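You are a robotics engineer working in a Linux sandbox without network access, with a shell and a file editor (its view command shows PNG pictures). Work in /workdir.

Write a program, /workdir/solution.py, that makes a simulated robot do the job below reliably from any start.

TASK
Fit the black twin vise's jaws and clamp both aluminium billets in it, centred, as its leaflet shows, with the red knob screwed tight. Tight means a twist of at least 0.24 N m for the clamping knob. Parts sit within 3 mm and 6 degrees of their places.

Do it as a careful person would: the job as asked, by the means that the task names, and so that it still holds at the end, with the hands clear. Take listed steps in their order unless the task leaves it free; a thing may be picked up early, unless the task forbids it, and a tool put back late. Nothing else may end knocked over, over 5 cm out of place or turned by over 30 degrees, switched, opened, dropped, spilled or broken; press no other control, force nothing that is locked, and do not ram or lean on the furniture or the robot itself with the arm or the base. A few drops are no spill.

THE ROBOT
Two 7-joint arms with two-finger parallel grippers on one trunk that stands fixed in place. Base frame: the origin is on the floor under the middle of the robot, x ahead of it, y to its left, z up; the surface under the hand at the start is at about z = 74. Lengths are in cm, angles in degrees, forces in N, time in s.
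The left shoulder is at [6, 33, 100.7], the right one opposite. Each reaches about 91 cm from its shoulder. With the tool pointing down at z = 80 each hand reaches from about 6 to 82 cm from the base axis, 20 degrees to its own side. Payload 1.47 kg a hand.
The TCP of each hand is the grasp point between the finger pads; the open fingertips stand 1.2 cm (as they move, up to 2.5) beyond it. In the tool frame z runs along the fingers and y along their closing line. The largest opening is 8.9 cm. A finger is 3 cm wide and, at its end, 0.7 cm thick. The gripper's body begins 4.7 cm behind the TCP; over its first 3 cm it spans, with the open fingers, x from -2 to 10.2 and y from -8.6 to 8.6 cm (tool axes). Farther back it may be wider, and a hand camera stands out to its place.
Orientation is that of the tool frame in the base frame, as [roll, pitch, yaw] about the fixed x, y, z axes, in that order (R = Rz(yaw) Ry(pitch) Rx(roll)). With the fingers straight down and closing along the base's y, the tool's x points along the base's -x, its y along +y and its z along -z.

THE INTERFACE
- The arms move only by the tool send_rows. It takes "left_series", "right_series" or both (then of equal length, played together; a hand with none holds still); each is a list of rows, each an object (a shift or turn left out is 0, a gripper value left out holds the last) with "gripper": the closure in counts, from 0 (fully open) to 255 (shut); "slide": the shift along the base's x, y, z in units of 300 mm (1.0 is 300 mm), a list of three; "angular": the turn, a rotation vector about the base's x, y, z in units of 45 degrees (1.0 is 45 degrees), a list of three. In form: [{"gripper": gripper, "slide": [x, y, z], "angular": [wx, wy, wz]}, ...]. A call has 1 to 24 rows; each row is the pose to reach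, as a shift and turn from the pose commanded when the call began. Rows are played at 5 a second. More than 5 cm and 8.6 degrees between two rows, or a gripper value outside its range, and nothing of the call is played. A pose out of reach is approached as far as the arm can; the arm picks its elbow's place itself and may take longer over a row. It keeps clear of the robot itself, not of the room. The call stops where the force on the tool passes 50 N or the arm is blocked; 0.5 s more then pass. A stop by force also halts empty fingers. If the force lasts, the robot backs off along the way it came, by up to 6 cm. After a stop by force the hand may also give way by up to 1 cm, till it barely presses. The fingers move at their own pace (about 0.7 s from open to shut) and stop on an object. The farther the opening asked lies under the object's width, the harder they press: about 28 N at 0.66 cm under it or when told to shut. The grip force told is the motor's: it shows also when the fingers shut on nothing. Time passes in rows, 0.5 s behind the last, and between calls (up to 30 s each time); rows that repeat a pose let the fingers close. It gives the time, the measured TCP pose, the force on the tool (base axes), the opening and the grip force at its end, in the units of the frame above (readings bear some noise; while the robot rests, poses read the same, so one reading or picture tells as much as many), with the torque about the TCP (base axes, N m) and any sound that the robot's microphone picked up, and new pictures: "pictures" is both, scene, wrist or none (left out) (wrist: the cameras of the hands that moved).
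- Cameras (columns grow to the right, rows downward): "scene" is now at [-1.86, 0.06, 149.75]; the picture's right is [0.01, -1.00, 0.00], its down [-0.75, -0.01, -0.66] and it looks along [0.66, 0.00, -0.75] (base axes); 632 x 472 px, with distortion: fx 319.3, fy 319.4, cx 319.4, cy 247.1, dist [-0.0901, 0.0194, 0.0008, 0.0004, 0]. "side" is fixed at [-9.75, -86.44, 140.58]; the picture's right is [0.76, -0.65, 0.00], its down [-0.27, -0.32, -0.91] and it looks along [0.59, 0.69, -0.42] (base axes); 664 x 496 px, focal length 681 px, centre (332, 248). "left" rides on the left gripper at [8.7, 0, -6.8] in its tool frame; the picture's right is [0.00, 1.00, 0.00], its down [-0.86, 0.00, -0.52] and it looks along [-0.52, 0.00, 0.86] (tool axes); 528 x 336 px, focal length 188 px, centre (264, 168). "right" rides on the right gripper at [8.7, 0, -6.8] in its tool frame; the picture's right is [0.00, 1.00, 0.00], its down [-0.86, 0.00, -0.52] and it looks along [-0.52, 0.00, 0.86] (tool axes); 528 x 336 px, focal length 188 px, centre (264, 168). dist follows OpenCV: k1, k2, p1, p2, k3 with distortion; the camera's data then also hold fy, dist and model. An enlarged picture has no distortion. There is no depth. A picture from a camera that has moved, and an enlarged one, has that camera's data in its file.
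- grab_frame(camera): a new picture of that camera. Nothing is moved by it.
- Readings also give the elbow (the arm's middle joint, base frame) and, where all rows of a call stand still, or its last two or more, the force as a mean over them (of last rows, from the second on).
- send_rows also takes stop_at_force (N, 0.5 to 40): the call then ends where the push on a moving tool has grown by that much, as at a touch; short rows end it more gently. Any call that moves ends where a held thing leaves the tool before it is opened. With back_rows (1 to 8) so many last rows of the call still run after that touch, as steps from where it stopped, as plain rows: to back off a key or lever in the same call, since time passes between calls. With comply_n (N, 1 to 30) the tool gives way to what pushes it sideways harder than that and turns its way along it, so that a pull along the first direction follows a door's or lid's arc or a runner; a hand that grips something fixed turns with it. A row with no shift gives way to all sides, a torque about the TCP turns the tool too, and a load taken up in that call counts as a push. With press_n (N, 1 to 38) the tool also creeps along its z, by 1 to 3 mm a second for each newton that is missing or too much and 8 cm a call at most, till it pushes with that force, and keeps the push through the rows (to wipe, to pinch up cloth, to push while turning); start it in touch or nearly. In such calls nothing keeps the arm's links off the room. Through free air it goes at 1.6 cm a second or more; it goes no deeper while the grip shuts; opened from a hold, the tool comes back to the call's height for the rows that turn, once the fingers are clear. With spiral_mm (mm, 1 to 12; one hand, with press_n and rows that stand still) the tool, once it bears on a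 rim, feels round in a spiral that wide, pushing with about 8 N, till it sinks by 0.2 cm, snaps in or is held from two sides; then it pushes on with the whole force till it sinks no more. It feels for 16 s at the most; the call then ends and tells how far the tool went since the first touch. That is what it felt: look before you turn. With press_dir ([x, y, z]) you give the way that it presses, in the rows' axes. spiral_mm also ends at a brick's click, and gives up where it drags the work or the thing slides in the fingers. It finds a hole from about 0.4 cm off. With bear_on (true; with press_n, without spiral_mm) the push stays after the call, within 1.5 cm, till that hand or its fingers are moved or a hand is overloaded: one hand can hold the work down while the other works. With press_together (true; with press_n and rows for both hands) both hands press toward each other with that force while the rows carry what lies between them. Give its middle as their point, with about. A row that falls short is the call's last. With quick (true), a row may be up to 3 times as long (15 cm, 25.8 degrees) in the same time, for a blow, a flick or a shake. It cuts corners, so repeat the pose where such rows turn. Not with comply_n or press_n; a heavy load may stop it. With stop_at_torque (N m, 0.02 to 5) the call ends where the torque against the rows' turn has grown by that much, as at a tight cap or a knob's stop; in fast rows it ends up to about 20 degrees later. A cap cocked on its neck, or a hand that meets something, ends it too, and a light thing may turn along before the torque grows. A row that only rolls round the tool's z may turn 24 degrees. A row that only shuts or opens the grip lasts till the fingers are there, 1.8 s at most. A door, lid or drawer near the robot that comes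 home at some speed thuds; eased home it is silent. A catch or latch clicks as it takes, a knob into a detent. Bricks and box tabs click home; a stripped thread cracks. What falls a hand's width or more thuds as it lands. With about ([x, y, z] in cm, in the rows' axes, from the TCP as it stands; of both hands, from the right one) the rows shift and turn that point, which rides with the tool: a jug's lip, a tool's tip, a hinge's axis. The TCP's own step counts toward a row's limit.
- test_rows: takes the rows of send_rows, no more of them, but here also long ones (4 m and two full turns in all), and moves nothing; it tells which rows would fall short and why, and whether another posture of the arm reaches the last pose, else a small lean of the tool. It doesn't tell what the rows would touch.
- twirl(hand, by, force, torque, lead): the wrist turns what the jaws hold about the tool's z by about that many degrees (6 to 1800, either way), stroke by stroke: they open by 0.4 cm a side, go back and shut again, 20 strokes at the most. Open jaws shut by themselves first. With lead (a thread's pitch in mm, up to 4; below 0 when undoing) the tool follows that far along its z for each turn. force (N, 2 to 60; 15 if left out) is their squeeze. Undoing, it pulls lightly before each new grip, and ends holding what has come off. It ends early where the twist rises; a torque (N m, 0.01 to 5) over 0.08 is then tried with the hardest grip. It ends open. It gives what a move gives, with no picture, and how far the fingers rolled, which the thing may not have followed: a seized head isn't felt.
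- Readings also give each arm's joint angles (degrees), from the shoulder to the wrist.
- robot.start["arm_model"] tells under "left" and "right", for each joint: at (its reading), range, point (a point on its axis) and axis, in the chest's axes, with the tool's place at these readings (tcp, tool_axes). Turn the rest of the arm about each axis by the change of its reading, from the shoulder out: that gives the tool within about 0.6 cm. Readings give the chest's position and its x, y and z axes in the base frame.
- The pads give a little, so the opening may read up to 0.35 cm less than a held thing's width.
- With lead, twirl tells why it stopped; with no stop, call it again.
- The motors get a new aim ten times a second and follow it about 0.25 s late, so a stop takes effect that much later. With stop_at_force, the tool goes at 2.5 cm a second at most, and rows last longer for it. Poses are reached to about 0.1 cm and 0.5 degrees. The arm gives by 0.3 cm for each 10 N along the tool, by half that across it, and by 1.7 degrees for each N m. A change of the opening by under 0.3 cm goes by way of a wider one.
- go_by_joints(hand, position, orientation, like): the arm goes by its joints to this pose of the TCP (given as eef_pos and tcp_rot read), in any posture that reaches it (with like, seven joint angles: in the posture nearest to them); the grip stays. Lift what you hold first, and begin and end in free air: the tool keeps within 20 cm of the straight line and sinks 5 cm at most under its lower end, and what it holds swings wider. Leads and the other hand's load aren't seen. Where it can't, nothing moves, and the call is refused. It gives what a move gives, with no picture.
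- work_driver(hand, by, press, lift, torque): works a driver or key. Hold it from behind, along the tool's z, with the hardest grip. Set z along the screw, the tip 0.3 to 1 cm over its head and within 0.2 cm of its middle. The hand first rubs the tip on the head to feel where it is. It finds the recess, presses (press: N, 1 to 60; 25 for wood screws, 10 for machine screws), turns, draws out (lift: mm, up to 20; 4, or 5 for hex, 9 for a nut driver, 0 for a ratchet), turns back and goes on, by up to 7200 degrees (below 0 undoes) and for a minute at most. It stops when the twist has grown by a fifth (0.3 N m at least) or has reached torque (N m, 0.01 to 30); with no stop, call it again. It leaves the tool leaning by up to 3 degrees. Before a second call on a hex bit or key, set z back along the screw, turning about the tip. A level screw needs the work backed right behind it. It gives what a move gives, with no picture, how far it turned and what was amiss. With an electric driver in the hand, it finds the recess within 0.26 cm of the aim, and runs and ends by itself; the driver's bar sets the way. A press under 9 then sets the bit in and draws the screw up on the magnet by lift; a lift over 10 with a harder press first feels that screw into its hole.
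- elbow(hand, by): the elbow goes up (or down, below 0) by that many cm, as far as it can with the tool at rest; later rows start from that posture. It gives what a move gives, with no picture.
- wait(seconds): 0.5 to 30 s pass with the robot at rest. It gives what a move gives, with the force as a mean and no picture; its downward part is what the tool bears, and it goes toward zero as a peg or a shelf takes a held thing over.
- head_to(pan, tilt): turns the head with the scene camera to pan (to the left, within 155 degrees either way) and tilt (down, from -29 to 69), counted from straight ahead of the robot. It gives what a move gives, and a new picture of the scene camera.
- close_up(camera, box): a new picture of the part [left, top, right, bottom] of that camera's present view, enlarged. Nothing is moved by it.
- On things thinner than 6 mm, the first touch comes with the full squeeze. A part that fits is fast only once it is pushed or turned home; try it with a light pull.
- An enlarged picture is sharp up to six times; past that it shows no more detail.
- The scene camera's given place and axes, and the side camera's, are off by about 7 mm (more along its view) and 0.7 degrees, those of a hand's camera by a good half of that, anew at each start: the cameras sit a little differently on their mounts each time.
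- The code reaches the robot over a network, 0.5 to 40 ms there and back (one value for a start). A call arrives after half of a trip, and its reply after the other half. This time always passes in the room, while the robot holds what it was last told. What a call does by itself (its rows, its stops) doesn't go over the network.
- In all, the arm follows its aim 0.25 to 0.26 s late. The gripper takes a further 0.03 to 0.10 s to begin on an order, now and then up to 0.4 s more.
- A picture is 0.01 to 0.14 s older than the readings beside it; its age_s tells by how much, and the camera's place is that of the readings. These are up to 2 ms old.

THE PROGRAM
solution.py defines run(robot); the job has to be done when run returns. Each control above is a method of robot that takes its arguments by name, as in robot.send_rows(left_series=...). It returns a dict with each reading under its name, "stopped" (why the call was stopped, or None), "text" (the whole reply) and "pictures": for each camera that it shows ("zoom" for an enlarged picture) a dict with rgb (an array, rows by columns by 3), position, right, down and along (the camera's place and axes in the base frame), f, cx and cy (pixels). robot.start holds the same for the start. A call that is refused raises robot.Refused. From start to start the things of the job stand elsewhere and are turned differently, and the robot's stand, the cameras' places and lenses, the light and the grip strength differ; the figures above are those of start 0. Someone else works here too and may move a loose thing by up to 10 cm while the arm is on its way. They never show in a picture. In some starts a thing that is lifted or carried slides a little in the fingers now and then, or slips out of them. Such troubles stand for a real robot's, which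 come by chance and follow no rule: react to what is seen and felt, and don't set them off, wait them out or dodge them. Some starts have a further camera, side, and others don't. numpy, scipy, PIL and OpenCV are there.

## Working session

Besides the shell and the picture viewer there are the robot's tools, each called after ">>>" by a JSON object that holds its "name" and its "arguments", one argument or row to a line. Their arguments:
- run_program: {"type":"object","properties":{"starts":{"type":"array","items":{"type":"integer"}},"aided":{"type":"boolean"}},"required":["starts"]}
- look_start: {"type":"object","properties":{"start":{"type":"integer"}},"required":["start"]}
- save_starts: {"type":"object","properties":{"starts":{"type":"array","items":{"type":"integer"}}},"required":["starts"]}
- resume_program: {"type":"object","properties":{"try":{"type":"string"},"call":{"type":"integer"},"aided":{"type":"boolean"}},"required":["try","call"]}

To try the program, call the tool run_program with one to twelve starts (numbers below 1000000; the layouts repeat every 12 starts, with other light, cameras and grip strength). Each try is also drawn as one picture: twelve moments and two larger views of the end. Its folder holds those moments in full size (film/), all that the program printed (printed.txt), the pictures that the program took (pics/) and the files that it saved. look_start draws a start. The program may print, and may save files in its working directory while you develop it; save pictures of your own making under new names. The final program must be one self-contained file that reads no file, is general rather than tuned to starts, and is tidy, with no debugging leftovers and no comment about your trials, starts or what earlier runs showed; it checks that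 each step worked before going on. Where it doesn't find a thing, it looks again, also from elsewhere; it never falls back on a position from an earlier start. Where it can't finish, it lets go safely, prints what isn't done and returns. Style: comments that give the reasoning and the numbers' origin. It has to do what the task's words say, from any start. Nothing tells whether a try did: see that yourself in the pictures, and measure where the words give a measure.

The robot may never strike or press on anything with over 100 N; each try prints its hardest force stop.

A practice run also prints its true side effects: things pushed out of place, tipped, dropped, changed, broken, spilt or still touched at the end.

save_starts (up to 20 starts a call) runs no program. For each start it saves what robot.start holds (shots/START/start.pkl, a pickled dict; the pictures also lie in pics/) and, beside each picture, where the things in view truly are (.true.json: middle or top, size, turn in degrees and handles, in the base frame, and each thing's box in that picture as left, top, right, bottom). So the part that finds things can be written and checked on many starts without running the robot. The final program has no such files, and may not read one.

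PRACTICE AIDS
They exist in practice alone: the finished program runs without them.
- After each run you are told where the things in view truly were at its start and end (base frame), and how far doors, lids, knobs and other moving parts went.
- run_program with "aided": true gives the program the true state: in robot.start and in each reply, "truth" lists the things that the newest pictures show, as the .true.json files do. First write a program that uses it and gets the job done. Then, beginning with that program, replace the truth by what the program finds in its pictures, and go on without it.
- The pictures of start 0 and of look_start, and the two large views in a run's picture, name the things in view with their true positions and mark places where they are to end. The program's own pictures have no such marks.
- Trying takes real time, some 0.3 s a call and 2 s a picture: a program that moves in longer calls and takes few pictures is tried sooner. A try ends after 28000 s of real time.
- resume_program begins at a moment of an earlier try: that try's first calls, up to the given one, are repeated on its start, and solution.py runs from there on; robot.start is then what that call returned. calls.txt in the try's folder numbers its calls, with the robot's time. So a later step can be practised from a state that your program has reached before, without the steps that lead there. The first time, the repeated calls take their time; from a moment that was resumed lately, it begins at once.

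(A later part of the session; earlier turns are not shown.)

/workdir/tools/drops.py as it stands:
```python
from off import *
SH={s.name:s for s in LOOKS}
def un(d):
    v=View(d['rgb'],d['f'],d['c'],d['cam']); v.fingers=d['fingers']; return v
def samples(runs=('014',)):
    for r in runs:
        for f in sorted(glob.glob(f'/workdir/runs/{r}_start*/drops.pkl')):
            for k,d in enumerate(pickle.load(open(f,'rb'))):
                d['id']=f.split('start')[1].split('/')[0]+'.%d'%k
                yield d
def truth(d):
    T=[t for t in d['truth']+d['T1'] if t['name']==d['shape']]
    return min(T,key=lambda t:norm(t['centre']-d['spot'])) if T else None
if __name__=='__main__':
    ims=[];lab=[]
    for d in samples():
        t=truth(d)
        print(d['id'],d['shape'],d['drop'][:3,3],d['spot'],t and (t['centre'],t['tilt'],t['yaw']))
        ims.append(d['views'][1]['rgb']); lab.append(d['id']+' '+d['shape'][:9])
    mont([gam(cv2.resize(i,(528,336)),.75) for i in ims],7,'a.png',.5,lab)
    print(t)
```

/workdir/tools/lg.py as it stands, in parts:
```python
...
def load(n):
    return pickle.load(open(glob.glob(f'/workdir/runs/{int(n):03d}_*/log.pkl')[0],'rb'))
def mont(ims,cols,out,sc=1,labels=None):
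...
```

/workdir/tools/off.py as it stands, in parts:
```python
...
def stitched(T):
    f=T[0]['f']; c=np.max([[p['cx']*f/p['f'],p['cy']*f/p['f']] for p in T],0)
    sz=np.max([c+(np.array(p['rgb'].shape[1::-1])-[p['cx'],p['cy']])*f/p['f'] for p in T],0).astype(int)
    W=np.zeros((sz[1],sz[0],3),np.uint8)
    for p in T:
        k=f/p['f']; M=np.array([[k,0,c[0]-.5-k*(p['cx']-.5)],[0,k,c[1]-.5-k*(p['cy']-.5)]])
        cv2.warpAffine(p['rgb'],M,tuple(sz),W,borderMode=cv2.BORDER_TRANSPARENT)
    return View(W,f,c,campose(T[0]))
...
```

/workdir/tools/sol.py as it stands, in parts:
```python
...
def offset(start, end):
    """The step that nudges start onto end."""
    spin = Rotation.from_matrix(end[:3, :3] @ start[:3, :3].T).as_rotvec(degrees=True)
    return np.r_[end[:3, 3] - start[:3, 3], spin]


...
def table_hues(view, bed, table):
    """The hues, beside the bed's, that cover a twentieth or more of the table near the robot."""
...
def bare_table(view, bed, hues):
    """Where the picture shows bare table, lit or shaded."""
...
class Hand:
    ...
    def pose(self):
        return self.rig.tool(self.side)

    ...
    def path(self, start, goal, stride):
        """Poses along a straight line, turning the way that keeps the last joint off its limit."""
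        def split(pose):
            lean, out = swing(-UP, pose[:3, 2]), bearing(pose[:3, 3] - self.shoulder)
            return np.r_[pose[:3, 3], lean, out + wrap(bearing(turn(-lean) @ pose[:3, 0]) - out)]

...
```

```bash
cd /workdir; for s in 121 124; do echo == $s; grep -E "INJECT|hunt|plan|SETBACK|close|gripped" runs/015_start$s/trace.txt | cut -c1-170 | head -42; done
```

```text
== 121
96 93s plan fixed jaw 1.90 1 7.00 0.02 [ 62.46 -20.24  73.93] [ 67.97 -12.01  79.93] 0.00
100 104s close 0.65 [50, 42] [ 0.03 -0.05  0.01  0.15 -0.   -0.19]
102 109s gripped 6.99 [-0.2 -0.9 -0.7] [-0.02 -0.09 -0.05 -0.06  0.01 -0.  ]
128 128s plan fixed jaw 2.88 0 7.00 10.00 [55.77  5.33 73.92] [68.    5.99 79.93] 0.00
132 137s close 0.67 [74, 29] [-0.08 -0.08 -0.    0.02 -0.01  0.13]
134 142s gripped 6.99 [1.  0.1 0.4] [-0.01  0.06  0.1  -0.14 -0.03 -0.05]
139 149s INJECT fixed jaw [63.74  5.94 82.99]
140 150s SETBACK injected fixed jaw [('fixed jaw', [44.4, 11.9, 75.8], 90)]
175 179s hunt fixed jaw [ 98.25  51.75 102.93] 0.00 [101.    54.25  77.8 ] err [56.6  42.35  2.  ] tilt 90/110
197 230s hunt fixed jaw [ 98.5   49.5  102.93] 0.00 [101.25  51.75  77.8 ] err [56.85 39.85  2.  ] tilt 90/110
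221 288s hunt fixed jaw [76.48 -6.02 75.93] 0.37 [73.43 -7.6  77.28] err [ 5.43  4.1  -3.82] tilt 0/89
242 344s hunt fixed jaw [76.49 -0.02 75.93] 0.46 [73.33 -1.6  77.15] err [ 5.33 10.1  -3.95] tilt 0/88
262 402s hunt fixed jaw [ 76.47 -12.02  75.93] 0.28 [ 75.69 -11.45  76.63] err [ 7.69  0.25 -4.47] tilt 0/133
281 456s hunt fixed jaw [76.5   5.98 75.93] 0.29 [73.24  4.55 76.66] err [ 5.24 16.25 -4.44] tilt 0/92
298 510s hunt fixed jaw [67.98 -6.01 81.93] 0.43 [67.42 -8.92 81.44] err [-0.58  2.78  0.34] tilt 0/123
314 562s hunt fixed jaw [67.99 -0.01 81.93] 0.39 [65.69 -3.39 81.34] err [-2.31  8.31  0.24] tilt 0/123
331 616s hunt fixed jaw [ 67.97 -12.01  81.93] 0.40 [68.55 -8.85 81.9 ] err [0.55 2.85 0.8 ] tilt 0/56
346 666s hunt fixed jaw [68.    5.99 81.93] 0.34 [67.33  9.48 77.34] err [-0.67 21.18 -3.76] tilt 0/91
363 721s SETBACK no fixed jaw is to be found [('fixed jaw', [44.4, 11.9, 75.8], 90)]
398 751s hunt fixed jaw [ 98.5   46.75 102.93] 0.00 [101.75  45.25  77.86] err [33.75 56.95 -3.24] tilt 0/89
420 799s hunt fixed jaw [ 98.5   49.75 102.93] 0.00 [102.    49.25  75.57] err [57.6  37.35 -0.23] tilt 90/127
444 852s hunt fixed jaw [76.48 -6.02 75.93] 0.36 [73.37 -7.47 77.19] err [ 5.37  4.23 -3.91] tilt 0/89
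465 909s hunt fixed jaw [76.49 -0.02 75.93] 0.46 [73.34 -1.54 77.26] err [ 5.34 10.16 -3.84] tilt 0/88
485 966s hunt fixed jaw [ 76.47 -12.02  75.93] 0.31 [ 80.29 -11.11  78.45] err [12.29  0.59 -2.65] tilt 0/123
504 1021s hunt fixed jaw [76.5   5.98 75.93] 0.25 [73.16  6.53 77.11] err [ 5.16 18.23 -3.99] tilt 0/83
521 1076s hunt fixed jaw [67.98 -6.01 81.93] 0.45 [67.43 -8.87 81.33] err [-0.57  2.83  0.23] tilt 0/124
537 1128s hunt fixed jaw [67.99 -0.01 81.93] 0.40 [65.67 -3.53 81.3 ] err [-2.33  8.17  0.2 ] tilt 0/122
554 1182s hunt fixed jaw [ 67.97 -12.01  81.93] 0.38 [67.08 -8.63 82.7 ] err [-0.92  3.07  1.6 ] tilt 0/23
569 1233s hunt fixed jaw [68.    5.99 81.93] 0.45 [67.33  9.26 77.54] err [-0.67 20.96 -3.56] tilt 0/85
569 1233s SETBACK no fixed jaw is to be found [('fixed jaw', [44.4, 11.9, 75.8], 90)]
605 1296s hunt fixed jaw [ 98.25  51.75 102.93] 0.00 [101.75  51.5   75.57] err [57.35 39.6  -0.23] tilt 90/127
627 1345s hunt fixed jaw [ 98.5   49.5  102.93] 0.00 [101.75  51.75  77.8 ] err [57.35 39.85  2.  ] tilt 90/110
651 1399s hunt fixed jaw [76.48 -6.02 75.93] 0.38 [73.39 -7.69 77.22] err [ 5.39  4.01 -3.88] tilt 0/89
672 1456s hunt fixed jaw [76.49 -0.02 75.93] 0.41 [73.34 -1.42 77.65] err [ 5.34 10.28 -3.45] tilt 0/92
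692 1512s hunt fixed jaw [ 76.47 -12.02  75.93] 0.43 [ 73.   -10.36  76.56] err [ 5.    1.34 -4.54] tilt 0/78
711 1568s hunt fixed jaw [76.5   5.98 75.93] 0.23 [73.3   5.95 77.6 ] err [ 5.3  17.65 -3.5 ] tilt 0/90
728 1623s hunt fixed jaw [67.98 -6.01 81.93] 0.39 [66.98 -8.71 82.09] err [-1.02  2.99  0.99] tilt 0/133
744 1676s hunt fixed jaw [67.99 -0.01 81.93] 0.38 [65.67 -3.44 81.31] err [-2.33  8.26  0.21] tilt 0/122
761 1731s hunt fixed jaw [ 67.97 -12.01  81.93] 0.38 [69.27 -8.82 81.95] err [1.27 2.88 0.85] tilt 0/54
776 1782s hunt fixed jaw [68.    5.99 81.93] 0.33 [67.32  9.41 77.23] err [-0.68 21.11 -3.87] tilt 0/92
776 1782s SETBACK no fixed jaw is to be found [('fixed jaw', [44.4, 11.9, 75.8], 90)]
812 1844s hunt fixed jaw [ 98.25  51.75 102.93] 0.00 [98.5  52.25 75.57] err [54.1  40.35 -0.23] tilt 90/127
== 124
93 95s plan fixed jaw 2.01 1 7.00 0.05 [ 57.54 -16.21  73.95] [ 68.02 -12.    79.95] 0.00
97 108s close 0.61 [54, 42] [-0.14  0.04 -0.01  0.1  -0.04 -0.12]
99 114s gripped 7.01 [-0.3 -0.4  2. ] [-0.08  0.02  0.01  0.04  0.03  0.08]
102 115s SETBACK the fixed jaw did not come along []
127 138s hunt fixed jaw [94.   35.75 93.95] 0.50 [90.48 32.67 78.25] err [33.78 21.17  3.15] tilt 0/81
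146 188s hunt fixed jaw [90.48 32.67 78.25] 0.49 [90.11 32.68 77.86] err [33.41 21.18  2.76] tilt 0/80
168 244s hunt fixed jaw [ 99.75  35.   103.45] 0.00 [102.75  32.25  77.77] err [46.05 20.75  2.67] tilt 0/64
183 292s hunt fixed jaw [90.75 51.75 87.95] 0.50 [89.64 50.02 75.89] err [32.94 38.52  0.79] tilt 0/157
197 341s hunt fixed jaw [99.75 49.   85.45] 0.39 [97.32 51.33 77.56] err [40.62 39.83  2.46] tilt 0/97
213 388s hunt fixed jaw [99.75 21.25 75.95] 0.32 [96.39 22.42 76.17] err [39.69 10.92  1.07] tilt 0/115
230 442s hunt fixed jaw [ 57.42 -16.3   75.05] 0.86 [ 57.3  -16.18  75.14] err [0.   0.02 0.04] tilt 0/1
230 442s plan fixed jaw 2.04 1 7.00 0.83 [ 57.41 -15.94  74.04] [ 68.02 -12.    79.95] 0.00
235 480s close 0.06 [3, 6] [  0.83   0.79  -0.     0.     0.01 175.78]
235 480s SETBACK the fixed jaw is not where it was []
260 504s hunt fixed jaw [94.   35.75 93.95] 0.47 [90.43 33.71 78.24] err [33.73 22.21  3.14] tilt 0/105
281 558s hunt fixed jaw [ 99.75  35.   103.45] 0.00 [102.25  32.    77.77] err [45.55 20.5   2.67] tilt 0/64
299 611s hunt fixed jaw [55.25 -9.5  75.95] 0.84 [55.67 -9.54 75.14] err [-0.03 -0.04  0.04] tilt 0/1
299 611s plan fixed jaw 2.11 1 7.00 0.94 [55.82 -9.29 74.05] [ 68.02 -12.    79.95] 0.00
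304 648s close 0.69 [62, 37] [-0.01 -0.06 -0.03  0.1  -0.06 -0.11]
306 653s gripped 6.99 [ 1.6 -0.4  0.2] [-0.04 -0.03 -0.02 -0.03 -0.12  0.1 ]
330 672s plan fixed jaw 3.10 0 7.00 0.07 [56.62 11.24 73.95] [67.95  6.   79.95] 0.00
334 680s close 0.76 [55, 35] [0.07 0.02 0.01 0.07 0.   0.25]
336 685s gripped 7.00 [1.6 0.2 0.3] [-0.06  0.12 -0.01 -0.16  0.13  0.28]
339 687s SETBACK the fixed jaw did not come along []
364 711s hunt fixed jaw [94.   35.75 93.95] 0.48 [90.52 33.68 78.08] err [33.32 22.18  2.98] tilt 0/105
385 764s hunt fixed jaw [ 99.75  35.   103.45] 0.00 [103.    31.75  77.82] err [45.8  20.25  2.72] tilt 0/110
400 813s hunt fixed jaw [90.75 51.75 87.95] 0.46 [89.6  50.01 76.69] err [32.4  38.51  1.59] tilt 0/133
414 862s hunt fixed jaw [99.75 49.   85.45] 0.38 [97.27 51.28 77.64] err [40.07 39.78  2.54] tilt 0/97
428 907s hunt fixed jaw [99.75 21.25 75.95] 0.34 [96.95 22.53 76.29] err [39.75 11.03  1.19] tilt 0/117
442 955s hunt fixed jaw [57.21 11.48 75.05] 0.83 [57.26 11.51 75.16] err [0.06 0.01 0.06] tilt 0/1
459 1010s plan fixed jaw 5.42 0 3.60 0.92 [57.28 11.25 74.06] [67.95  6.   79.95] 0.00
466 1026s close 0.80 [72, 32] [-0.04  0.01  0.   -0.03 -0.05 -0.12]
468 1030s gripped 3.56 [-2.3  0.   3.4] [-0.07  0.01 -0.03  0.02  0.06 -0.14]
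493 1051s plan sliding jaw 4.72 0 7.00 0.04 [69.9  22.7  73.95] [67.98 -1.   79.95] 0.00
498 1061s close 0.66 [51, 21] [ 0.19 -0.02  0.01  0.07  0.04  0.28]
500 1066s gripped 6.99 [-1.1 -0.3  0.2] [-0.02 -0.01 -0.03 -0.05  0.2   0.26]
505 1072s INJECT sliding jaw [68.4   5.12 83.35]
506 1073s SETBACK injected sliding jaw [('sliding jaw', [70.8, 11.9, 78.6], 127)]
533 1099s hunt sliding jaw [94.   35.75 93.95] 0.50 [90.86 32.52 77.7 ] err [20.06 20.62 -0.9 ] tilt 127/93
554 1146s hunt sliding jaw [ 99.75  35.   103.45] 0.00 [103.25  31.5   77.68] err [32.45 19.6  -0.92] tilt 127/110
569 1184s hunt sliding jaw [74.5  12.5  75.95] 0.49 [76.4  14.62 76.17] err [ 5.6   2.72 -2.43] tilt 127/97
583 1233s hunt sliding jaw [90.75 51.75 87.95] 0.60 [88.04 52.46 74.86] err [17.24 40.56 -3.74] tilt 127/137
```

```bash
cd /workdir; for s in 120 122 123 125; do echo == $s; grep -E "INJECT|hunt|plan|SETBACK|placed 4|reach" runs/015_start$s/trace.txt | cut -c1-150 ; done
```

```text
== 120
106 97s plan fixed jaw 2.02 0 7.00 0.05 [57.82 11.17 73.91] [68.01  6.01 79.91] 0.00
117 122s INJECT fixed jaw [67.59  6.22 82.58]
118 123s SETBACK injected fixed jaw [('fixed jaw', [69.7, 11.3, 75.8], 90)]
153 151s hunt fixed jaw [68.5  11.   75.91] 0.71 [69.67 11.29 75.77] err [-0.03 -0.01 -0.03] tilt 90/90
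153 151s plan fixed jaw 19.72 0 7.00 0.37 [69.68 10.19 75.5 ] [53.    3.41 74.77] 35.00
188 231s hunt fixed jaw [53.    3.   75.83] 0.80 [52.91  3.45 75.11] err [0.01 0.05 0.01] tilt 0/1
207 270s plan fixed jaw 2.38 0 7.00 1.19 [52.91  3.19 74.  ] [68.01  6.01 79.91] 0.00
245 306s plan fixed jaw 5.71 1 7.00 19.98 [56.45 -8.73 73.91] [ 67.99 -11.99  79.91] 0.00
284 362s plan sliding jaw 3.64 1 7.00 0.06 [ 56.02 -19.28  73.91] [68.   -4.99 79.91] 0.00
323 396s plan sliding jaw 4.83 0 7.00 0.04 [67.85 24.03 73.91] [68.   -0.99 79.91] 0.00
335 417s INJECT sliding jaw [68.01  5.16 83.36]
336 418s SETBACK injected sliding jaw [('sliding jaw', [60.4, 15.1, 75.3], 90)]
370 444s hunt sliding jaw [59.5  15.   75.91] 0.79 [60.41 15.09 75.27] err [ 0.01 -0.01 -0.03] tilt 90/90
395 501s placed 4 fixed jaw 0.66 [-0.03 -0.03  0.03 -0.27 -0.11  0.4 ] err [-0.    0.06 -0.06] tilt 0/0
395 501s placed 4 fixed jaw 0.69 [ 0.01  0.02  0.01  0.05 -1.43  0.92] err [-0.03 -0.03 -0.07] tilt 0/1
395 501s placed 4 sliding jaw 0.67 [ 0.02 -0.02  0.03 -0.63 -0.37  0.08] err [-0.01  0.05 -0.05] tilt 0/1
395 501s plan sliding jaw 59.48 0 2.20 0.41 [60.2  16.16 75.22] [55.71 13.71 75.62] 117.00
428 570s hunt sliding jaw [55.   13.   75.16] 0.78 [54.88 12.79 75.18] err [-0.02 -0.01 -0.02] tilt 128/126
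447 607s plan sliding jaw 21.60 0 7.00 55.80 [55.53 13.45 75.78] [55.39 13.39 74.57] 33.00
476 668s hunt sliding jaw [55.   13.   75.52] 0.83 [55.54 13.52 75.09] err [ 0.04  0.02 -0.01] tilt 0/0
495 708s plan sliding jaw 3.86 1 7.00 0.10 [55.51 13.49 73.99] [68.   -0.99 79.91] 0.00
534 741s plan aluminium billet 2.39 0 7.00 10.06 [76.44 16.16 73.91] [68.01  2.14 81.31] 0.00
574 775s plan aluminium billet 5.44 1 4.50 9.97 [ 67.03 -19.98  73.91] [67.99 -8.12 81.31] 0.00
586 793s INJECT aluminium billet [ 67.66 -10.41  83.38]
587 794s SETBACK injected aluminium billet [('aluminium billet', [67.4, -10.6, 84.0], 3)]
643 827s placed 4 fixed jaw 0.73 [ 0.05 -0.03  0.07 -0.26 -1.41  0.45] err [-0.01  0.01 -0.01] tilt 0/1
643 827s placed 4 fixed jaw 0.66 [ 0.01  0.    0.03  0.13 -0.69  0.28] err [-0.01 -0.02 -0.06] tilt 0/1
643 827s placed 4 sliding jaw 0.67 [-0.01  0.01  0.01 -0.25  1.19  0.03] err [ 0.01  0.05 -0.08] tilt 0/1
643 827s placed 4 sliding jaw 0.62 [-0.    0.07  0.04  0.19 -0.15  0.24] err [-0.07 -0.05 -0.05] tilt 0/0
643 827s placed 4 aluminium billet 0.72 [ 0.01 -0.    0.08  0.5  -1.45  0.18] err [-0.07  0.    0.04] tilt 0/2
643 827s plan aluminium billet 2.16 1 7.00 0.00 [53.   -7.   73.91] [67.99 -8.12 81.31] 0.00
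679 854s plan brass wedge 7.55 0 5.00 20.02 [66.63 15.8  73.91] [68.   -2.99 80.41] 0.00
717 888s plan clamping knob 4.89 1 3.50 0.01 [ 62.74 -30.73  73.91] [68.   -2.99 83.31] 0.00
== 122
93 97s plan fixed jaw 1.81 0 7.00 0.03 [60.71 10.99 73.86] [68.03  6.01 79.86] 0.00
99 114s SETBACK the fingers did not close on the fixed jaw as they should []
111 120s plan fixed jaw 2.12 1 7.00 0.03 [ 58.61 -20.48  73.86] [ 68.03 -11.99  79.86] 0.00
142 157s plan fixed jaw 2.42 0 7.00 0.05 [52.75 12.19 73.86] [68.03  6.01 79.86] 0.00
174 194s plan sliding jaw 3.52 1 7.00 0.04 [ 72.87 -21.42  73.86] [68.03 -4.99 79.86] 0.00
186 215s INJECT sliding jaw [69.32 -9.87 83.29]
187 216s SETBACK injected sliding jaw [('sliding jaw', [69.4, -6.8, 81.9], 14)]
219 246s hunt sliding jaw [ 98.25  46.5  102.86] 0.00 [101.75  50.    77.55] err [41.85 27.8   2.45] tilt 0/108
241 294s hunt sliding jaw [ 98.25  48.5  102.86] 0.00 [101.5   49.75  75.51] err [41.6  27.55  0.41] tilt 0/29
264 346s hunt sliding jaw [76.88 -7.92 74.96] 0.33 [75.09 -7.85 75.92] err [ 5.69 -1.05 -5.98] tilt 14/124
285 401s hunt sliding jaw [76.08 29.34 74.96] 0.42 [78.95 32.32 75.71] err [19.05 10.12  0.61] tilt 0/154
303 453s hunt sliding jaw [65.54 29.31 74.96] 0.47 [63.18 32.02 74.9 ] err [ 3.28  9.82 -0.2 ] tilt 0/10
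319 502s hunt sliding jaw [65.56 38.65 74.96] 0.50 [65.64 38.45 75.05] err [ 5.74 16.25 -0.05] tilt 0/14
336 553s hunt sliding jaw [62.68 35.94 74.96] 0.50 [65.74 38.46 75.01] err [ 5.84 16.26 -0.09] tilt 0/15
359 611s hunt sliding jaw [76.53 -5.99 75.86] 0.38 [75.09 -7.9  76.05] err [ 5.69 -1.1  -5.85] tilt 14/123
380 666s hunt sliding jaw [76.53  0.01 75.86] 0.31 [73.25  1.37 76.88] err [ 3.85  8.17 -5.02] tilt 14/73
399 723s hunt sliding jaw [ 76.53 -11.99  75.86] 0.37 [73.52 -8.58 77.25] err [ 4.12 -1.78 -4.65] tilt 14/17
418 779s hunt sliding jaw [76.53  6.01 75.86] 0.28 [73.62  5.   75.85] err [ 4.22 11.8  -6.05] tilt 14/50
435 834s hunt sliding jaw [68.03 -5.99 81.86] 0.71 [69.46 -6.84 81.95] err [ 0.06 -0.04  0.05] tilt 14/14
453 882s placed 4 fixed jaw 0.66 [-0.01  0.    0.07  0.2  -1.8  -0.07] err [ 0.04  0.04 -0.06] tilt 0/2
453 882s placed 4 fixed jaw 0.64 [ 0.05 -0.02  0.09 -0.01 -0.31  0.22] err [ 0.01 -0.01 -0.05] tilt 0/0
453 882s plan sliding jaw 14.32 1 7.00 16.30 [69.39 -7.1  80.88] [68.03 -4.99 79.86] 0.00
487 948s plan sliding jaw 4.80 0 7.00 0.03 [59.9  22.23 73.86] [68.03 -0.99 79.86] 0.00
520 983s plan aluminium billet 2.44 1 7.00 10.02 [ 76.11 -14.91  73.86] [68.03 -8.12 81.26] 0.00
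553 1016s plan aluminium billet 5.62 0 4.50 0.01 [70.44 13.51 73.86] [68.03  2.14 81.26] 0.00
564 1032s INJECT aluminium billet [69.88  9.01 83.36]
565 1033s SETBACK injected aluminium billet [('aluminium billet', [67.7, 19.0, 75.7], 180)]
597 1060s hunt aluminium billet [ 98.25  46.5  102.86] 0.00 [101.5   47.75  78.33] err [33.8  28.75  2.63] tilt 180/105
619 1100s hunt aluminium billet [ 98.25  48.5  102.86] 0.00 [101.5   49.5   78.33] err [33.8  30.5   2.63] tilt 180/105
634 1134s hunt aluminium billet [67.73 19.11 75.61] 0.81 [67.69 19.04 75.71] err [-0.01  0.04  0.01] tilt 180/0
669 1184s placed 4 fixed jaw 0.64 [-0.01  0.03  0.1   0.36  1.17 -0.01] err [ 0.01  0.1  -0.05] tilt 0/1
669 1184s placed 4 fixed jaw 0.57 [ 0.06 -0.07  0.11 -0.38 -0.63 -0.04] err [-0.03 -0.01 -0.02] tilt 0/1
669 1184s placed 4 sliding jaw 0.66 [ 0.04 -0.05  0.17 -0.09 -1.2   0.05] err [-0.01  0.04  0.03] tilt 0/1
669 1184s placed 4 sliding jaw 0.66 [ 0.06  0.03  0.1   0.05 -1.61  0.18] err [ 0.   -0.01 -0.04] tilt 0/2
669 1184s placed 4 aluminium billet 0.72 [-0.14  0.05  0.15 -0.23  0.24  0.05] err [-0.01  0.01  0.06] tilt 0/0
669 1184s plan aluminium billet 2.42 0 7.00 0.08 [67.7  19.04 73.96] [68.03  2.14 81.26] 0.00
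700 1219s plan brass wedge 18.36 0 5.00 10.76 [78.95 26.2  73.86] [54.   10.   73.86] 0.00
730 1252s plan brass wedge 6.22 1 5.00 0.00 [54.   10.   73.86] [68.03 -2.99 80.36] 0.00
742 1271s INJECT brass wedge [68.11 -2.99 85.94]
743 1272s SETBACK injected brass wedge [('aluminium billet', [68.0, 2.2, 83.1], 180)]
777 1300s hunt brass wedge [ 98.25  46.5  102.86] 0.00 [101.5   49.    77.14] err [46.7  57.6   1.54] tilt 0/116
799 1343s hunt brass wedge [ 98.25  48.5  102.86] 0.00 [95.   51.25 77.14] err [40.2  59.85  1.54] tilt 0/116
816 1386s hunt brass wedge [54.82 -8.6  75.46] 0.83 [54.79 -8.54 75.57] err [-0.01  0.06 -0.03] tilt 0/0
851 1435s placed 4 fixed jaw 0.66 [-0.03  0.03  0.07  0.57 -1.09 -0.08] err [ 0.02 -0.07 -0.06] tilt 0/1
851 1435s placed 4 fixed jaw 0.67 [ 0.05 -0.06  0.15 -0.12 -0.74 -0.78] err [-0.03 -0.    0.02] tilt 0/1
851 1435s placed 4 sliding jaw 0.58 [ 0.19 -0.    0.13  0.36 -1.19  0.89] err [ 0.02 -0.01 -0.01] tilt 0/1
851 1435s placed 4 sliding jaw 0.67 [-0.1   0.03  0.09  0.13  2.74 -0.05] err [ 0.01 -0.09 -0.04] tilt 0/3
851 1435s placed 4 aluminium billet 0.79 [ 0.02  0.07  0.15 -0.32 -0.05  0.75] err [0.01 0.06 0.07] tilt 0/0
851 1435s placed 4 aluminium billet 0.77 [ 0.1   0.09  0.15  0.5  -0.52 -0.48] err [-0.05  0.02  0.06] tilt 180/1
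851 1435s plan brass wedge 5.84 1 5.00 0.30 [54.79 -8.54 73.97] [68.03 -2.99 80.36] 0.00
883 1469s plan clamping knob 4.86 1 3.50 0.02 [ 70.32 -30.69  73.86] [68.03 -2.99 83.26] 0.00
918 1675s placed 4 clamping knob 0.63 [ 0.01  0.02  0.19 -0.1  -0.05 -0.  ] err [0.01 0.01 0.11] tilt 0/0
== 123
108 97s plan fixed jaw 2.02 1 7.00 0.03 [ 61.93 -21.73  73.93] [ 68.02 -12.    79.94] 0.00
145 133s plan fixed jaw 5.35 1 3.60 10.06 [57.64  2.5  73.93] [68.    6.   79.94] 0.00
186 190s plan sliding jaw 4.11 1 7.00 0.02 [53.1  15.41 73.94] [68.01 -1.   79.94] 0.00
198 214s INJECT sliding jaw [58.55  9.17 80.2 ]
199 215s SETBACK injected sliding jaw [('sliding jaw', [53.1, 5.4, 75.1], 180)]
239 244s hunt sliding jaw [ 99.75  35.75 103.44] 0.00 [103.25  32.25  75.23] err [50.15 26.85  0.13] tilt 180/127
254 287s hunt sliding jaw [93.75 37.   93.94] 0.58 [90.71 37.53 75.74] err [37.61 32.13  0.64] tilt 180/20
274 336s hunt sliding jaw [90.71 37.53 75.74] 0.55 [88.3  40.35 76.64] err [35.2  34.95  1.54] tilt 180/52
292 388s hunt sliding jaw [88.3  40.35 76.64] 0.41 [90.94 39.91 75.92] err [37.84 34.51  0.82] tilt 180/8
306 436s hunt sliding jaw [53.    5.5  75.94] 0.83 [53.03  5.39 75.1 ] err [-0.07 -0.01  0.  ] tilt 180/179
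327 491s placed 4 fixed jaw 0.71 [ 0.02 -0.01 -0.    0.15 -1.39 -0.1 ] err [ 0.04 -0.04 -0.06] tilt 0/1
327 491s placed 4 fixed jaw 0.64 [ 0.02 -0.04  0.05  0.02 -0.32 -0.44] err [-0.05  0.01 -0.02] tilt 0/0
327 491s plan sliding jaw 29.13 0 7.00 30.60 [53.07  5.44 76.2 ] [53.    4.81 75.92] 130.00
360 567s hunt sliding jaw [53.    4.   75.17] 0.73 [52.92  4.79 75.04] err [ 0.02 -0.01  0.04] tilt 104/105
378 603s plan sliding jaw 17.45 0 7.00 25.45 [52.94  5.84 75.38] [53.    5.64 74.64] 33.00
410 673s hunt sliding jaw [53.    5.   75.54] 0.84 [52.96  4.96 75.14] err [-0.04 -0.04  0.04] tilt 0/0
429 711s plan sliding jaw 3.60 1 7.00 0.39 [52.96  5.02 74.04] [68.02 -5.   79.94] 0.00
470 751s plan sliding jaw 4.82 1 7.00 0.05 [ 57.4  -30.26  73.94] [68.01 -1.   79.94] 0.00
509 784s plan aluminium billet 2.92 1 7.00 20.04 [ 75.63 -21.1   73.93] [68.02 -8.13 81.34] 0.00
547 818s plan aluminium billet 3.45 0 7.00 10.01 [78.74 13.86 73.93] [68.01  2.13 81.34] 0.00
559 836s INJECT aluminium billet [69.22  3.35 83.36]
560 837s SETBACK injected aluminium billet [('aluminium billet', [69.2, 2.5, 82.8], 39)]
561 840s SETBACK the left arm stopped: stopped in row 12 (left hand): the held thing left the tool; the commanded pose is now the measured one [('alum
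600 869s hunt aluminium billet [ 99.75  35.75 103.44] 0.00 [103.   38.   78.2] err [43.1 37.1  1.7] tilt 22/96
615 905s hunt aluminium billet [93.75 37.   93.94] 0.49 [91.42 35.97 77.73] err [31.52 35.07  1.23] tilt 22/132
632 942s hunt aluminium billet [60.75  0.75 75.94] 0.86 [59.91  0.91 76.5 ] err [0.01 0.01 0.  ] tilt 22/158
667 991s placed 4 fixed jaw 0.65 [ 0.    0.02  0.04 -0.11  1.12 -0.43] err [ 0.   -0.   -0.02] tilt 0/1
667 991s placed 4 fixed jaw 0.66 [-0.03 -0.05  0.06 -0.02 -0.26  0.02] err [-0.05  0.05 -0.01] tilt 0/0
667 991s placed 4 sliding jaw 0.70 [-0.09  0.01 -0.09  0.04  2.13  0.25] err [ 0.02  0.1  -0.16] tilt 0/2
667 991s placed 4 sliding jaw 0.67 [ 0.11  0.03 -0.07 -0.03 -1.69  0.1 ] err [-0.02  0.02 -0.14] tilt 0/2
667 991s placed 4 aluminium billet 0.78 [-0.09  0.06  0.06 -0.09 -0.4  -0.28] err [-0.02 -0.04  0.05] tilt 0/0
667 991s plan aluminium billet 2.19 1 7.00 12.38 [59.25  0.89 78.12] [68.01  2.13 84.84] 180.00
708 1024s plan brass wedge 7.48 0 5.00 29.98 [68.46 12.22 73.93] [68.01 -3.   80.44] 0.00
749 1060s plan clamping knob 10.62 1 3.50 9.99 [ 77.   -30.47  73.94] [ 72.   -25.    73.94] 0.00
784 1092s plan clamping knob 4.42 1 3.50 0.00 [ 72.   -25.    73.94] [68.01 -3.   83.34] 0.00
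795 1108s INJECT clamping knob [68.97 -8.17 86.06]
796 1109s SETBACK injected clamping knob []
859 1143s placed 4 fixed jaw 0.63 [ 0.01 -0.03  0.01 -0.53 -1.03  0.62] err [ 0.04 -0.04 -0.05] tilt 0/1
859 1143s placed 4 fixed jaw 0.68 [-0.   -0.03  0.04  0.12 -1.89  0.13] err [-0.03  0.06 -0.02] tilt 0/2
859 1143s placed 4 sliding jaw 0.69 [ 0.19  0.05 -0.01  0.02  0.44  0.2 ] err [ 0.06 -0.05 -0.08] tilt 0/0
859 1143s placed 4 sliding jaw 0.71 [ 0.18 -0.03  0.06 -0.45  0.05 -0.06] err [ 0.03  0.03 -0.01] tilt 0/0
859 1143s placed 4 aluminium billet 0.82 [ 0.05  0.06 -0.   -0.19  0.02  0.25] err [-0.01  0.01 -0.02] tilt 0/0
859 1143s placed 4 aluminium billet 0.69 [ 0.1  -0.08  0.04 -0.65 -0.55 -0.34] err [-0.04  0.01  0.02] tilt 0/1
859 1143s placed 4 brass wedge 0.61 [-0.03 -0.04 -0.28 -0.14  0.2   0.27] err [ 0.04 -0.03 -0.05] tilt 0/0
859 1143s plan clamping knob 3.84 1 3.50 0.02 [53.02 -4.28 73.94] [68.01 -3.   83.34] 0.00
896 1356s placed 4 clamping knob 0.58 [-0.04 -0.03  0.18 -0.08 -0.02 -0.  ] err [ 0.04 -0.05  0.16] tilt 0/0
== 125
93 98s plan fixed jaw 1.63 1 7.00 0.07 [ 62.98 -16.29  73.91] [ 68.   -11.98  79.92] 0.00
123 133s plan fixed jaw 3.46 0 7.00 0.04 [64.26 14.33 73.92] [68.01  6.02 79.92] 0.00
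154 168s plan sliding jaw 3.83 1 7.00 0.02 [53.04  9.86 73.92] [68.01 -0.98 79.92] 0.00
165 187s SETBACK the right arm stopped: stopped in row 11 (right hand): the held thing left the tool; the commanded pose is now the measured one [('sl
194 214s hunt sliding jaw [99.75 24.25 75.92] 0.38 [99.85 21.31 74.84] err [45.05 13.01 -0.46] tilt 90/116
209 262s hunt sliding jaw [91.   51.75 87.92] 0.56 [88.08 52.45 74.76] err [33.28 44.15 -0.54] tilt 90/137
229 312s hunt sliding jaw [88.08 52.45 74.76] 0.52 [86.96 52.4  75.08] err [32.16 44.1  -0.22] tilt 90/97
251 366s hunt sliding jaw [ 99.75  44.   103.42] 0.00 [102.5   43.25  77.6 ] err [47.7  34.95  2.3 ] tilt 90/108
266 405s hunt sliding jaw [93.25 45.5  92.92] 0.39 [91.5  43.26 77.33] err [36.7  34.96  2.03] tilt 90/71
287 453s hunt sliding jaw [ 99.75  47.75 103.42] 0.00 [103.    50.25  75.75] err [48.2  41.95  0.45] tilt 90/131
302 494s hunt sliding jaw [54.99  8.21 75.02] 0.80 [54.81  8.28 75.23] err [ 0.01 -0.02 -0.07] tilt 90/89
323 552s placed 4 fixed jaw 0.66 [ 0.05  0.01  0.07 -0.04 -1.95 -0.05] err [-0.01  0.   -0.01] tilt 0/2
323 552s placed 4 fixed jaw 0.56 [-0.11  0.01 -0.   -0.07  2.59 -0.31] err [ 0.03  0.1  -0.1 ] tilt 0/3
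323 552s plan sliding jaw 15.86 0 7.00 9.30 [54.06  9.09 75.16] [53.39  8.39 74.57] 33.00
356 627s hunt sliding jaw [53.    8.   75.52] 0.79 [53.39  8.41 75.04] err [-0.01  0.01 -0.06] tilt 0/0
368 666s plan sliding jaw 3.76 1 7.00 0.50 [53.34  8.37 73.94] [68.   -4.98 79.92] 0.00
400 700s plan sliding jaw 4.82 1 7.00 0.06 [ 54.58 -28.88  73.92] [68.01 -0.98 79.92] 0.00
432 734s plan aluminium billet 2.12 0 7.00 10.05 [74.13 13.63 73.91] [68.01  2.15 81.32] 0.00
444 754s INJECT aluminium billet [70.24  6.73 83.4 ]
445 755s SETBACK injected aluminium billet [('aluminium billet', [69.0, 19.7, 75.7], 180)]
472 780s hunt aluminium billet [70.75 20.   75.92] 0.79 [69.04 19.66 75.71] err [ 0.04 -0.04  0.01] tilt 180/180
501 833s placed 4 fixed jaw 0.67 [-0.04  0.    0.06 -0.04 -0.44 -0.01] err [-0.01 -0.06 -0.02] tilt 0/0
501 833s placed 4 fixed jaw 0.64 [ 0.01  0.05  0.03  0.06  0.32 -0.36] err [ 0.06  0.03 -0.06] tilt 0/0
501 833s placed 4 sliding jaw 0.66 [ 0.01  0.14 -0.09  0.02  2.7  -0.24] err [ 0.14  0.   -0.17] tilt 0/3
501 833s placed 4 sliding jaw 0.63 [-0.02  0.01  0.08  0.38  0.57 -0.16] err [ 0.   -0.04 -0.01] tilt 0/1
501 833s plan aluminium billet 2.48 0 7.00 0.19 [69.05 19.66 73.96] [68.01  2.15 81.32] 0.00
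533 872s plan aluminium billet 2.85 1 7.00 20.07 [ 79.24 -17.93  73.91] [68.   -8.11 81.32] 0.00
565 905s plan brass wedge 10.09 0 5.00 20.02 [74.72 24.99 73.91] [68.   -2.98 80.42] 0.00
577 928s INJECT brass wedge [68.65  5.74 86.22]
578 929s SETBACK injected brass wedge [('aluminium billet', [68.1, 2.0, 83.1], 180), ('brass wedge', [69.2, 21.9, 75.3], 76)]
607 956s hunt brass wedge [68.25 21.75 75.92] 0.80 [69.16 21.85 75.21] err [-0.04 -0.05 -0.09] tilt 76/77
646 1013s placed 4 fixed jaw 0.71 [ 0.08 -0.01  0.11 -0.41 -1.    0.01] err [-0.    0.05  0.03] tilt 0/1
646 1013s placed 4 fixed jaw 0.75 [ 0.03 -0.    0.07 -0.1  -0.23  0.06] err [ 0.01  0.02 -0.01] tilt 0/0
646 1013s placed 4 sliding jaw 0.61 [ 0.04  0.01  0.09 -0.22 -0.43 -0.17] err [0.01 0.04 0.01] tilt 0/0
646 1013s placed 4 sliding jaw 0.58 [ 0.01 -0.01  0.16 -0.49 -0.69 -0.24] err [ 0.   -0.04  0.08] tilt 0/1
646 1013s placed 4 aluminium billet 0.77 [-0.13 -0.08  0.12 -0.02 -0.19 -0.02] err [-0.01  0.01  0.09] tilt 180/0
646 1013s placed 4 aluminium billet 0.74 [-0.1   0.01  0.13 -0.08 -0.71 -0.07] err [0.01 0.01 0.1 ] tilt 0/1
646 1013s plan brass wedge 22.62 0 5.00 3.48 [70.69 21.55 74.84] [55.1  11.1  74.79] 76.00
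678 1072s hunt brass wedge [54.   10.   75.18] 0.73 [54.03  9.97 75.21] err [ 0.03 -0.03 -0.09] tilt 76/77
689 1108s plan brass wedge 15.65 0 5.00 26.71 [55.13 11.08 74.84] [54.   10.   73.92] 0.00
719 1161s plan brass wedge 6.22 1 5.00 0.00 [54.   10.   73.92] [68.   -2.98 80.42] 0.00
751 1195s plan clamping knob 4.72 1 3.50 0.01 [ 72.82 -28.52  73.92] [68.   -2.98 83.32] 0.00
762 1210s INJECT clamping knob [ 70.63 -17.11  83.26]
763 1211s SETBACK injected clamping knob [('aluminium billet', [68.1, 2.1, 83.1], 180)]
790 1236s hunt clamping knob [ 71.75 -19.5   75.92] 0.85 [ 71.1  -19.44  75.91] err [ 0.   -0.04  0.11] tilt 0/1
829 1264s placed 4 fixed jaw 0.72 [ 0.04  0.01  0.1  -0.76 -1.32  0.04] err [-0.03  0.01  0.02] tilt 0/2
829 1264s placed 4 fixed jaw 0.67 [-0.05  0.01  0.06  0.04  0.57  0.09] err [ 0.02  0.08 -0.03] tilt 0/1
829 1264s placed 4 sliding jaw 0.68 [ 0.22  0.04 -0.01  0.96 -1.9   0.27] err [ 0.02  0.09 -0.09] tilt 0/2
829 1264s placed 4 sliding jaw 0.62 [ 0.1  -0.01  0.04 -0.26 -0.35  0.21] err [ 0.01 -0.04 -0.04] tilt 0/0
829 1264s placed 4 aluminium billet 0.68 [-0.01 -0.07  0.07 -0.14 -0.24  0.14] err [-0.02  0.03  0.04] tilt 180/0
829 1264s placed 4 aluminium billet 0.69 [0.03 0.03 0.11 0.29 0.24 0.46] err [0.02 0.05 0.08] tilt 0/0
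829 1264s placed 4 brass wedge 0.60 [ 0.06 -0.08 -0.22 -0.67 -1.76  0.11] err [-0.04  0.03 -0.  ] tilt 0/2
829 1264s plan clamping knob 3.98 1 3.50 0.57 [ 71.12 -19.45  74.06] [68.   -2.98 83.32] 0.00
```

```bash
cd /workdir; grep -E "INJECT|hunt|plan|SETBACK|found (al|sl)" runs/015_start124/trace.txt | awk '$1>500' | grep -vE "hunt [a-z ]*\[ ?9" | cut -c1-150 | head -40;  grep -E "hunt|plan|SETBACK" runs/015_start124/trace.txt | tail -5 | cut -c1-150; ls runs/015_start121/pics | head -20; du -sh runs/015*; df -h /workdir | tail -1; cd tools; python3 - <<'E'
from drops import *
for d in samples():
    if d['id'].endswith('.0'):
        b=un(d['after']); st=d['state']; print(d['id'],np.array(table_hues(b,st['beds']['scene'],74)).tolist().__repr__()[:0],np.array(table_hues(b,st['beds']['scene'],74)).ravel())
E
```

```text
505 1072s INJECT sliding jaw [68.4   5.12 83.35]
506 1073s SETBACK injected sliding jaw [('sliding jaw', [70.8, 11.9, 78.6], 127)]
520 1082s found sliding jaw 0.76 [67, 44] [ 69.43 -21.68 116.3 ]
520 1082s found sliding jaw 0.35 [23, 33] [ 65.35  29.15 -89.81]
520 1082s found sliding jaw 0.35 [19, 32] [ 75.73  29.18 -90.04]
520 1082s found sliding jaw 0.31 [21, 28] [  63.18   32.02 -179.2 ]
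520 1082s found sliding jaw 0.31 [39, 25] [65.25 38.57 89.86]
520 1082s found sliding jaw 0.24 [21, 24] [  63.15   35.87 -179.57]
520 1082s found sliding jaw 0.20 [32, 27] [ 75.7   36.03 115.59]
520 1082s found aluminium billet 0.80 [62] [ 78.97 -20.9   33.85]
520 1082s found aluminium billet 0.50 [46] [93.79  1.82 89.15]
520 1082s found aluminium billet 0.46 [54] [75.07 14.21 19.46]
520 1082s found aluminium billet 0.30 [28] [95.12  9.72 -0.89]
520 1082s found aluminium billet 0.30 [26] [94.11 31.94 89.94]
520 1082s found aluminium billet 0.27 [26] [93.83 19.06 98.07]
520 1082s found aluminium billet 0.24 [22] [85.58 31.92 90.99]
520 1082s found aluminium billet 0.24 [22] [ 85.97 -18.61  79.4 ]
569 1184s hunt sliding jaw [74.5  12.5  75.95] 0.49 [76.4  14.62 76.17] err [ 5.6   2.72 -2.43] tilt 127/97
612 1324s hunt sliding jaw [65.35 29.2  75.05] 0.44 [63.15 32.03 75.06] err [-7.65 20.13 -3.54] tilt 127/9
631 1376s hunt sliding jaw [75.73 29.23 75.05] 0.49 [79.31 32.   74.93] err [ 8.51 20.1  -3.67] tilt 127/4
650 1428s hunt sliding jaw [63.23 32.02 75.05] 0.51 [63.24 34.45 75.12] err [-7.56 22.55 -3.48] tilt 127/15
667 1480s hunt sliding jaw [65.25 38.52 75.05] 0.56 [65.75 38.45 75.15] err [-5.05 26.55 -3.45] tilt 127/14
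690 1538s hunt sliding jaw [76.5  -5.96 75.95] 0.43 [73.41 -2.93 76.5 ] err [  2.61 -14.83  -2.1 ] tilt 127/80
711 1595s hunt sliding jaw [76.47  0.04 75.95] 0.45 [74.8  -1.69 75.62] err [  4.   -13.59  -2.98] tilt 127/164
731 1652s hunt sliding jaw [ 76.52 -11.96  75.95] 0.31 [ 73.11 -12.65  76.57] err [3.81 9.05 1.47] tilt 0/78
750 1709s hunt sliding jaw [76.45  6.04 75.95] 0.45 [73.36  4.74 75.98] err [ 2.56 -7.16 -2.62] tilt 127/77
767 1764s hunt sliding jaw [68.   -6.   81.95] 0.45 [68.37 -9.55 82.11] err [-0.93 12.15  7.01] tilt 0/57
781 1812s hunt sliding jaw [67.97  0.   81.95] 0.52 [67.85  3.17 81.5 ] err [-2.95 -8.73  2.9 ] tilt 127/175
797 1866s hunt sliding jaw [67.85  3.17 81.5 ] 0.45 [68.49  2.7  81.84] err [-2.31 -9.2   3.24] tilt 127/129
814 1921s hunt sliding jaw [ 68.02 -12.    81.95] 0.46 [ 68.44 -10.94  83.23] err [-0.86 10.76  8.13] tilt 0/6
829 1971s hunt sliding jaw [67.95  6.   81.95] 0.40 [68.81  3.19 81.69] err [-1.99 -8.71  3.09] tilt 127/39
850 2026s plan sliding jaw 5.86 1 7.00 0.02 [ 69.43 -21.69  73.95] [67.99 -5.   79.95] 0.00
885 2080s found sliding jaw 0.38 [23, 35] [ 65.34  29.15 -90.12]
885 2080s found sliding jaw 0.33 [20, 30] [ 75.72  29.16 -90.26]
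885 2080s found sliding jaw 0.32 [40, 25] [65.26 38.58 89.93]
885 2080s found sliding jaw 0.31 [23, 28] [  63.18   32.02 -179.14]
885 2080s found sliding jaw 0.26 [20, 26] [  63.14   35.95 -179.66]
885 2080s found sliding jaw 0.24 [17, 17] [67.98 35.97 12.94]
885 2080s found sliding jaw 0.21 [26, 23] [ 75.59  36.15 122.26]
885 2080s found aluminium billet 0.79 [62] [ 78.97 -20.9   33.8 ]
2719 7286s hunt sliding jaw [87.93 34.61 75.1 ] 0.55 [87.   35.69 74.96] err [16.2  23.79 -3.64] tilt 127/96
2740 7340s hunt sliding jaw [ 99.75  35.   103.45] 0.00 [103.25  31.5   77.68] err [32.45 19.6  -0.92] tilt 127/110
2755 7375s hunt sliding jaw [74.75 12.5  75.95] 0.51 [76.39 14.61 76.2 ] err [ 5.59  2.71 -2.4 ] tilt 127/96
2769 7424s hunt sliding jaw [90.75 51.75 87.95] 0.60 [88.06 52.46 74.85] err [17.26 40.56 -3.75] tilt 127/138
2769 7424s plan sliding jaw inf 0 2.50 137.57 [88.77 52.47 75.69] [67.98 -1.   79.95] 0.00
000_left.json
000_left.png
000_right.json
000_right.png
000_scene.json
000_scene.png
000_side.json
000_side.png
008_scene.json
008_scene.png
009_scene.json
009_scene.png
010_zoom.json
010_zoom.png
011_zoom.json
011_zoom.png
012_zoom.json
012_zoom.png
013_zoom.json
013_zoom.png
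203M	runs/015_start120
662M	runs/015_start121
230M	runs/015_start122
247M	runs/015_start123
779M	runs/015_start124
229M	runs/015_start125
/dev/vda        252G  7.1G   75G   9% /
120.0  [-0.23 -0.61  0.27  0.04]
122.0  [-0.23 -0.62  0.27  0.04]
123.0  [-0.22 -0.61  0.28  0.04]
125.0  [-0.22 -0.61  0.28  0.04]
127.0  [-0.23 -0.61  0.27  0.04]
129.0  [-0.21 -0.59  0.28  0.05]
```

```bash
cd /workdir/tools; cat ../runs/015_start121/pics/010_zoom.json | head -c 600; echo; cat > pano.py <<'E'
from drops import *
import json,os
def panos(run):
    F=sorted(glob.glob(f'/workdir/runs/{run}/pics/*_zoom.json'),key=lambda f:int(os.path.basename(f).split('_')[0])); G=[];last=-9
    for f in F:
        j=json.load(open(f)); n=int(os.path.basename(f).split('_')[0])
        if j['position'][2]<140: continue
        j['file']=f[:-4]+'png'; j['n']=n
        if n!=last+1: G.append([])
        G[-1].append(j); last=n
    return G
def pano(T):
    for p in T: p['rgb']=np.array(Image.open(p['file']).convert('RGB'))
    return stitched(T)
def at(run,call):
    d=pickle.load(open(f'/workdir/runs/{run}/dev.pkl','rb')); st=[s for s in d['state'] if s['call']>=call][0]
    G=panos(run); a=pano(G[0]); b=pano([g for g in G if g[-1]['n']<=call][-1])
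    for v in a,b: v.pose=v.pose@st['mounts']['scene']
    return a,b,st,d
E
python3 - <<'E'
from pano import *
ims=[]; out={}
for run,call in (('015_start121',175),('015_start122',219),('015_start124',533),('015_start125',194)):
    a,b,st,d=at(run,call); print(a.size,b.size,offset(a.pose,b.pose)); out[run]=(a,b,st)
    if run=='015_start124': pickle.dump([h for h in d['hunts'] if h['state']['call'] in (569,829)],open('h124.pkl','wb'))
    del d
    bare=bare_table(b,st['beds']['scene'],table_hues(a,st['beds']['scene'],74)); print(np.array(table_hues(a,st['beds']['scene'],74)).ravel())
    ims+=[b.rgb,(bare*255).astype(np.uint8)]
mont(ims,2,'a.png',.45); pickle.dump(out,open('p15.pkl','wb'))
E
```

```text
{"position": [-1.68, 0.01, 150.02], "right": [0.0009, -1.0, 0.0], "down": [-0.7316, -0.0007, -0.6818], "along": [0.6818, 0.0006, -0.7316], "f": 1924.7, "cx": 1240.6, "cy": 374.8, "age_s": 0.046}
[2478  887] [2467  883] [ 0.   -0.01  0.    0.    0.    0.  ]
[-0.22 -0.59  0.28  0.06]
[2289  818] [2298  830] [0. 0. 0. 0. 0. 0.]
[-0.23 -0.61  0.27  0.04]
[2130  760] [2160  781] [ 0.    0.01  0.   -0.    0.    0.  ]
[-0.23 -0.6   0.26  0.04]
[2244  803] [2203  793] [ 0.01  0.    0.    0.   -0.   -0.  ]
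[-0.22 -0.62  0.28  0.04]
```

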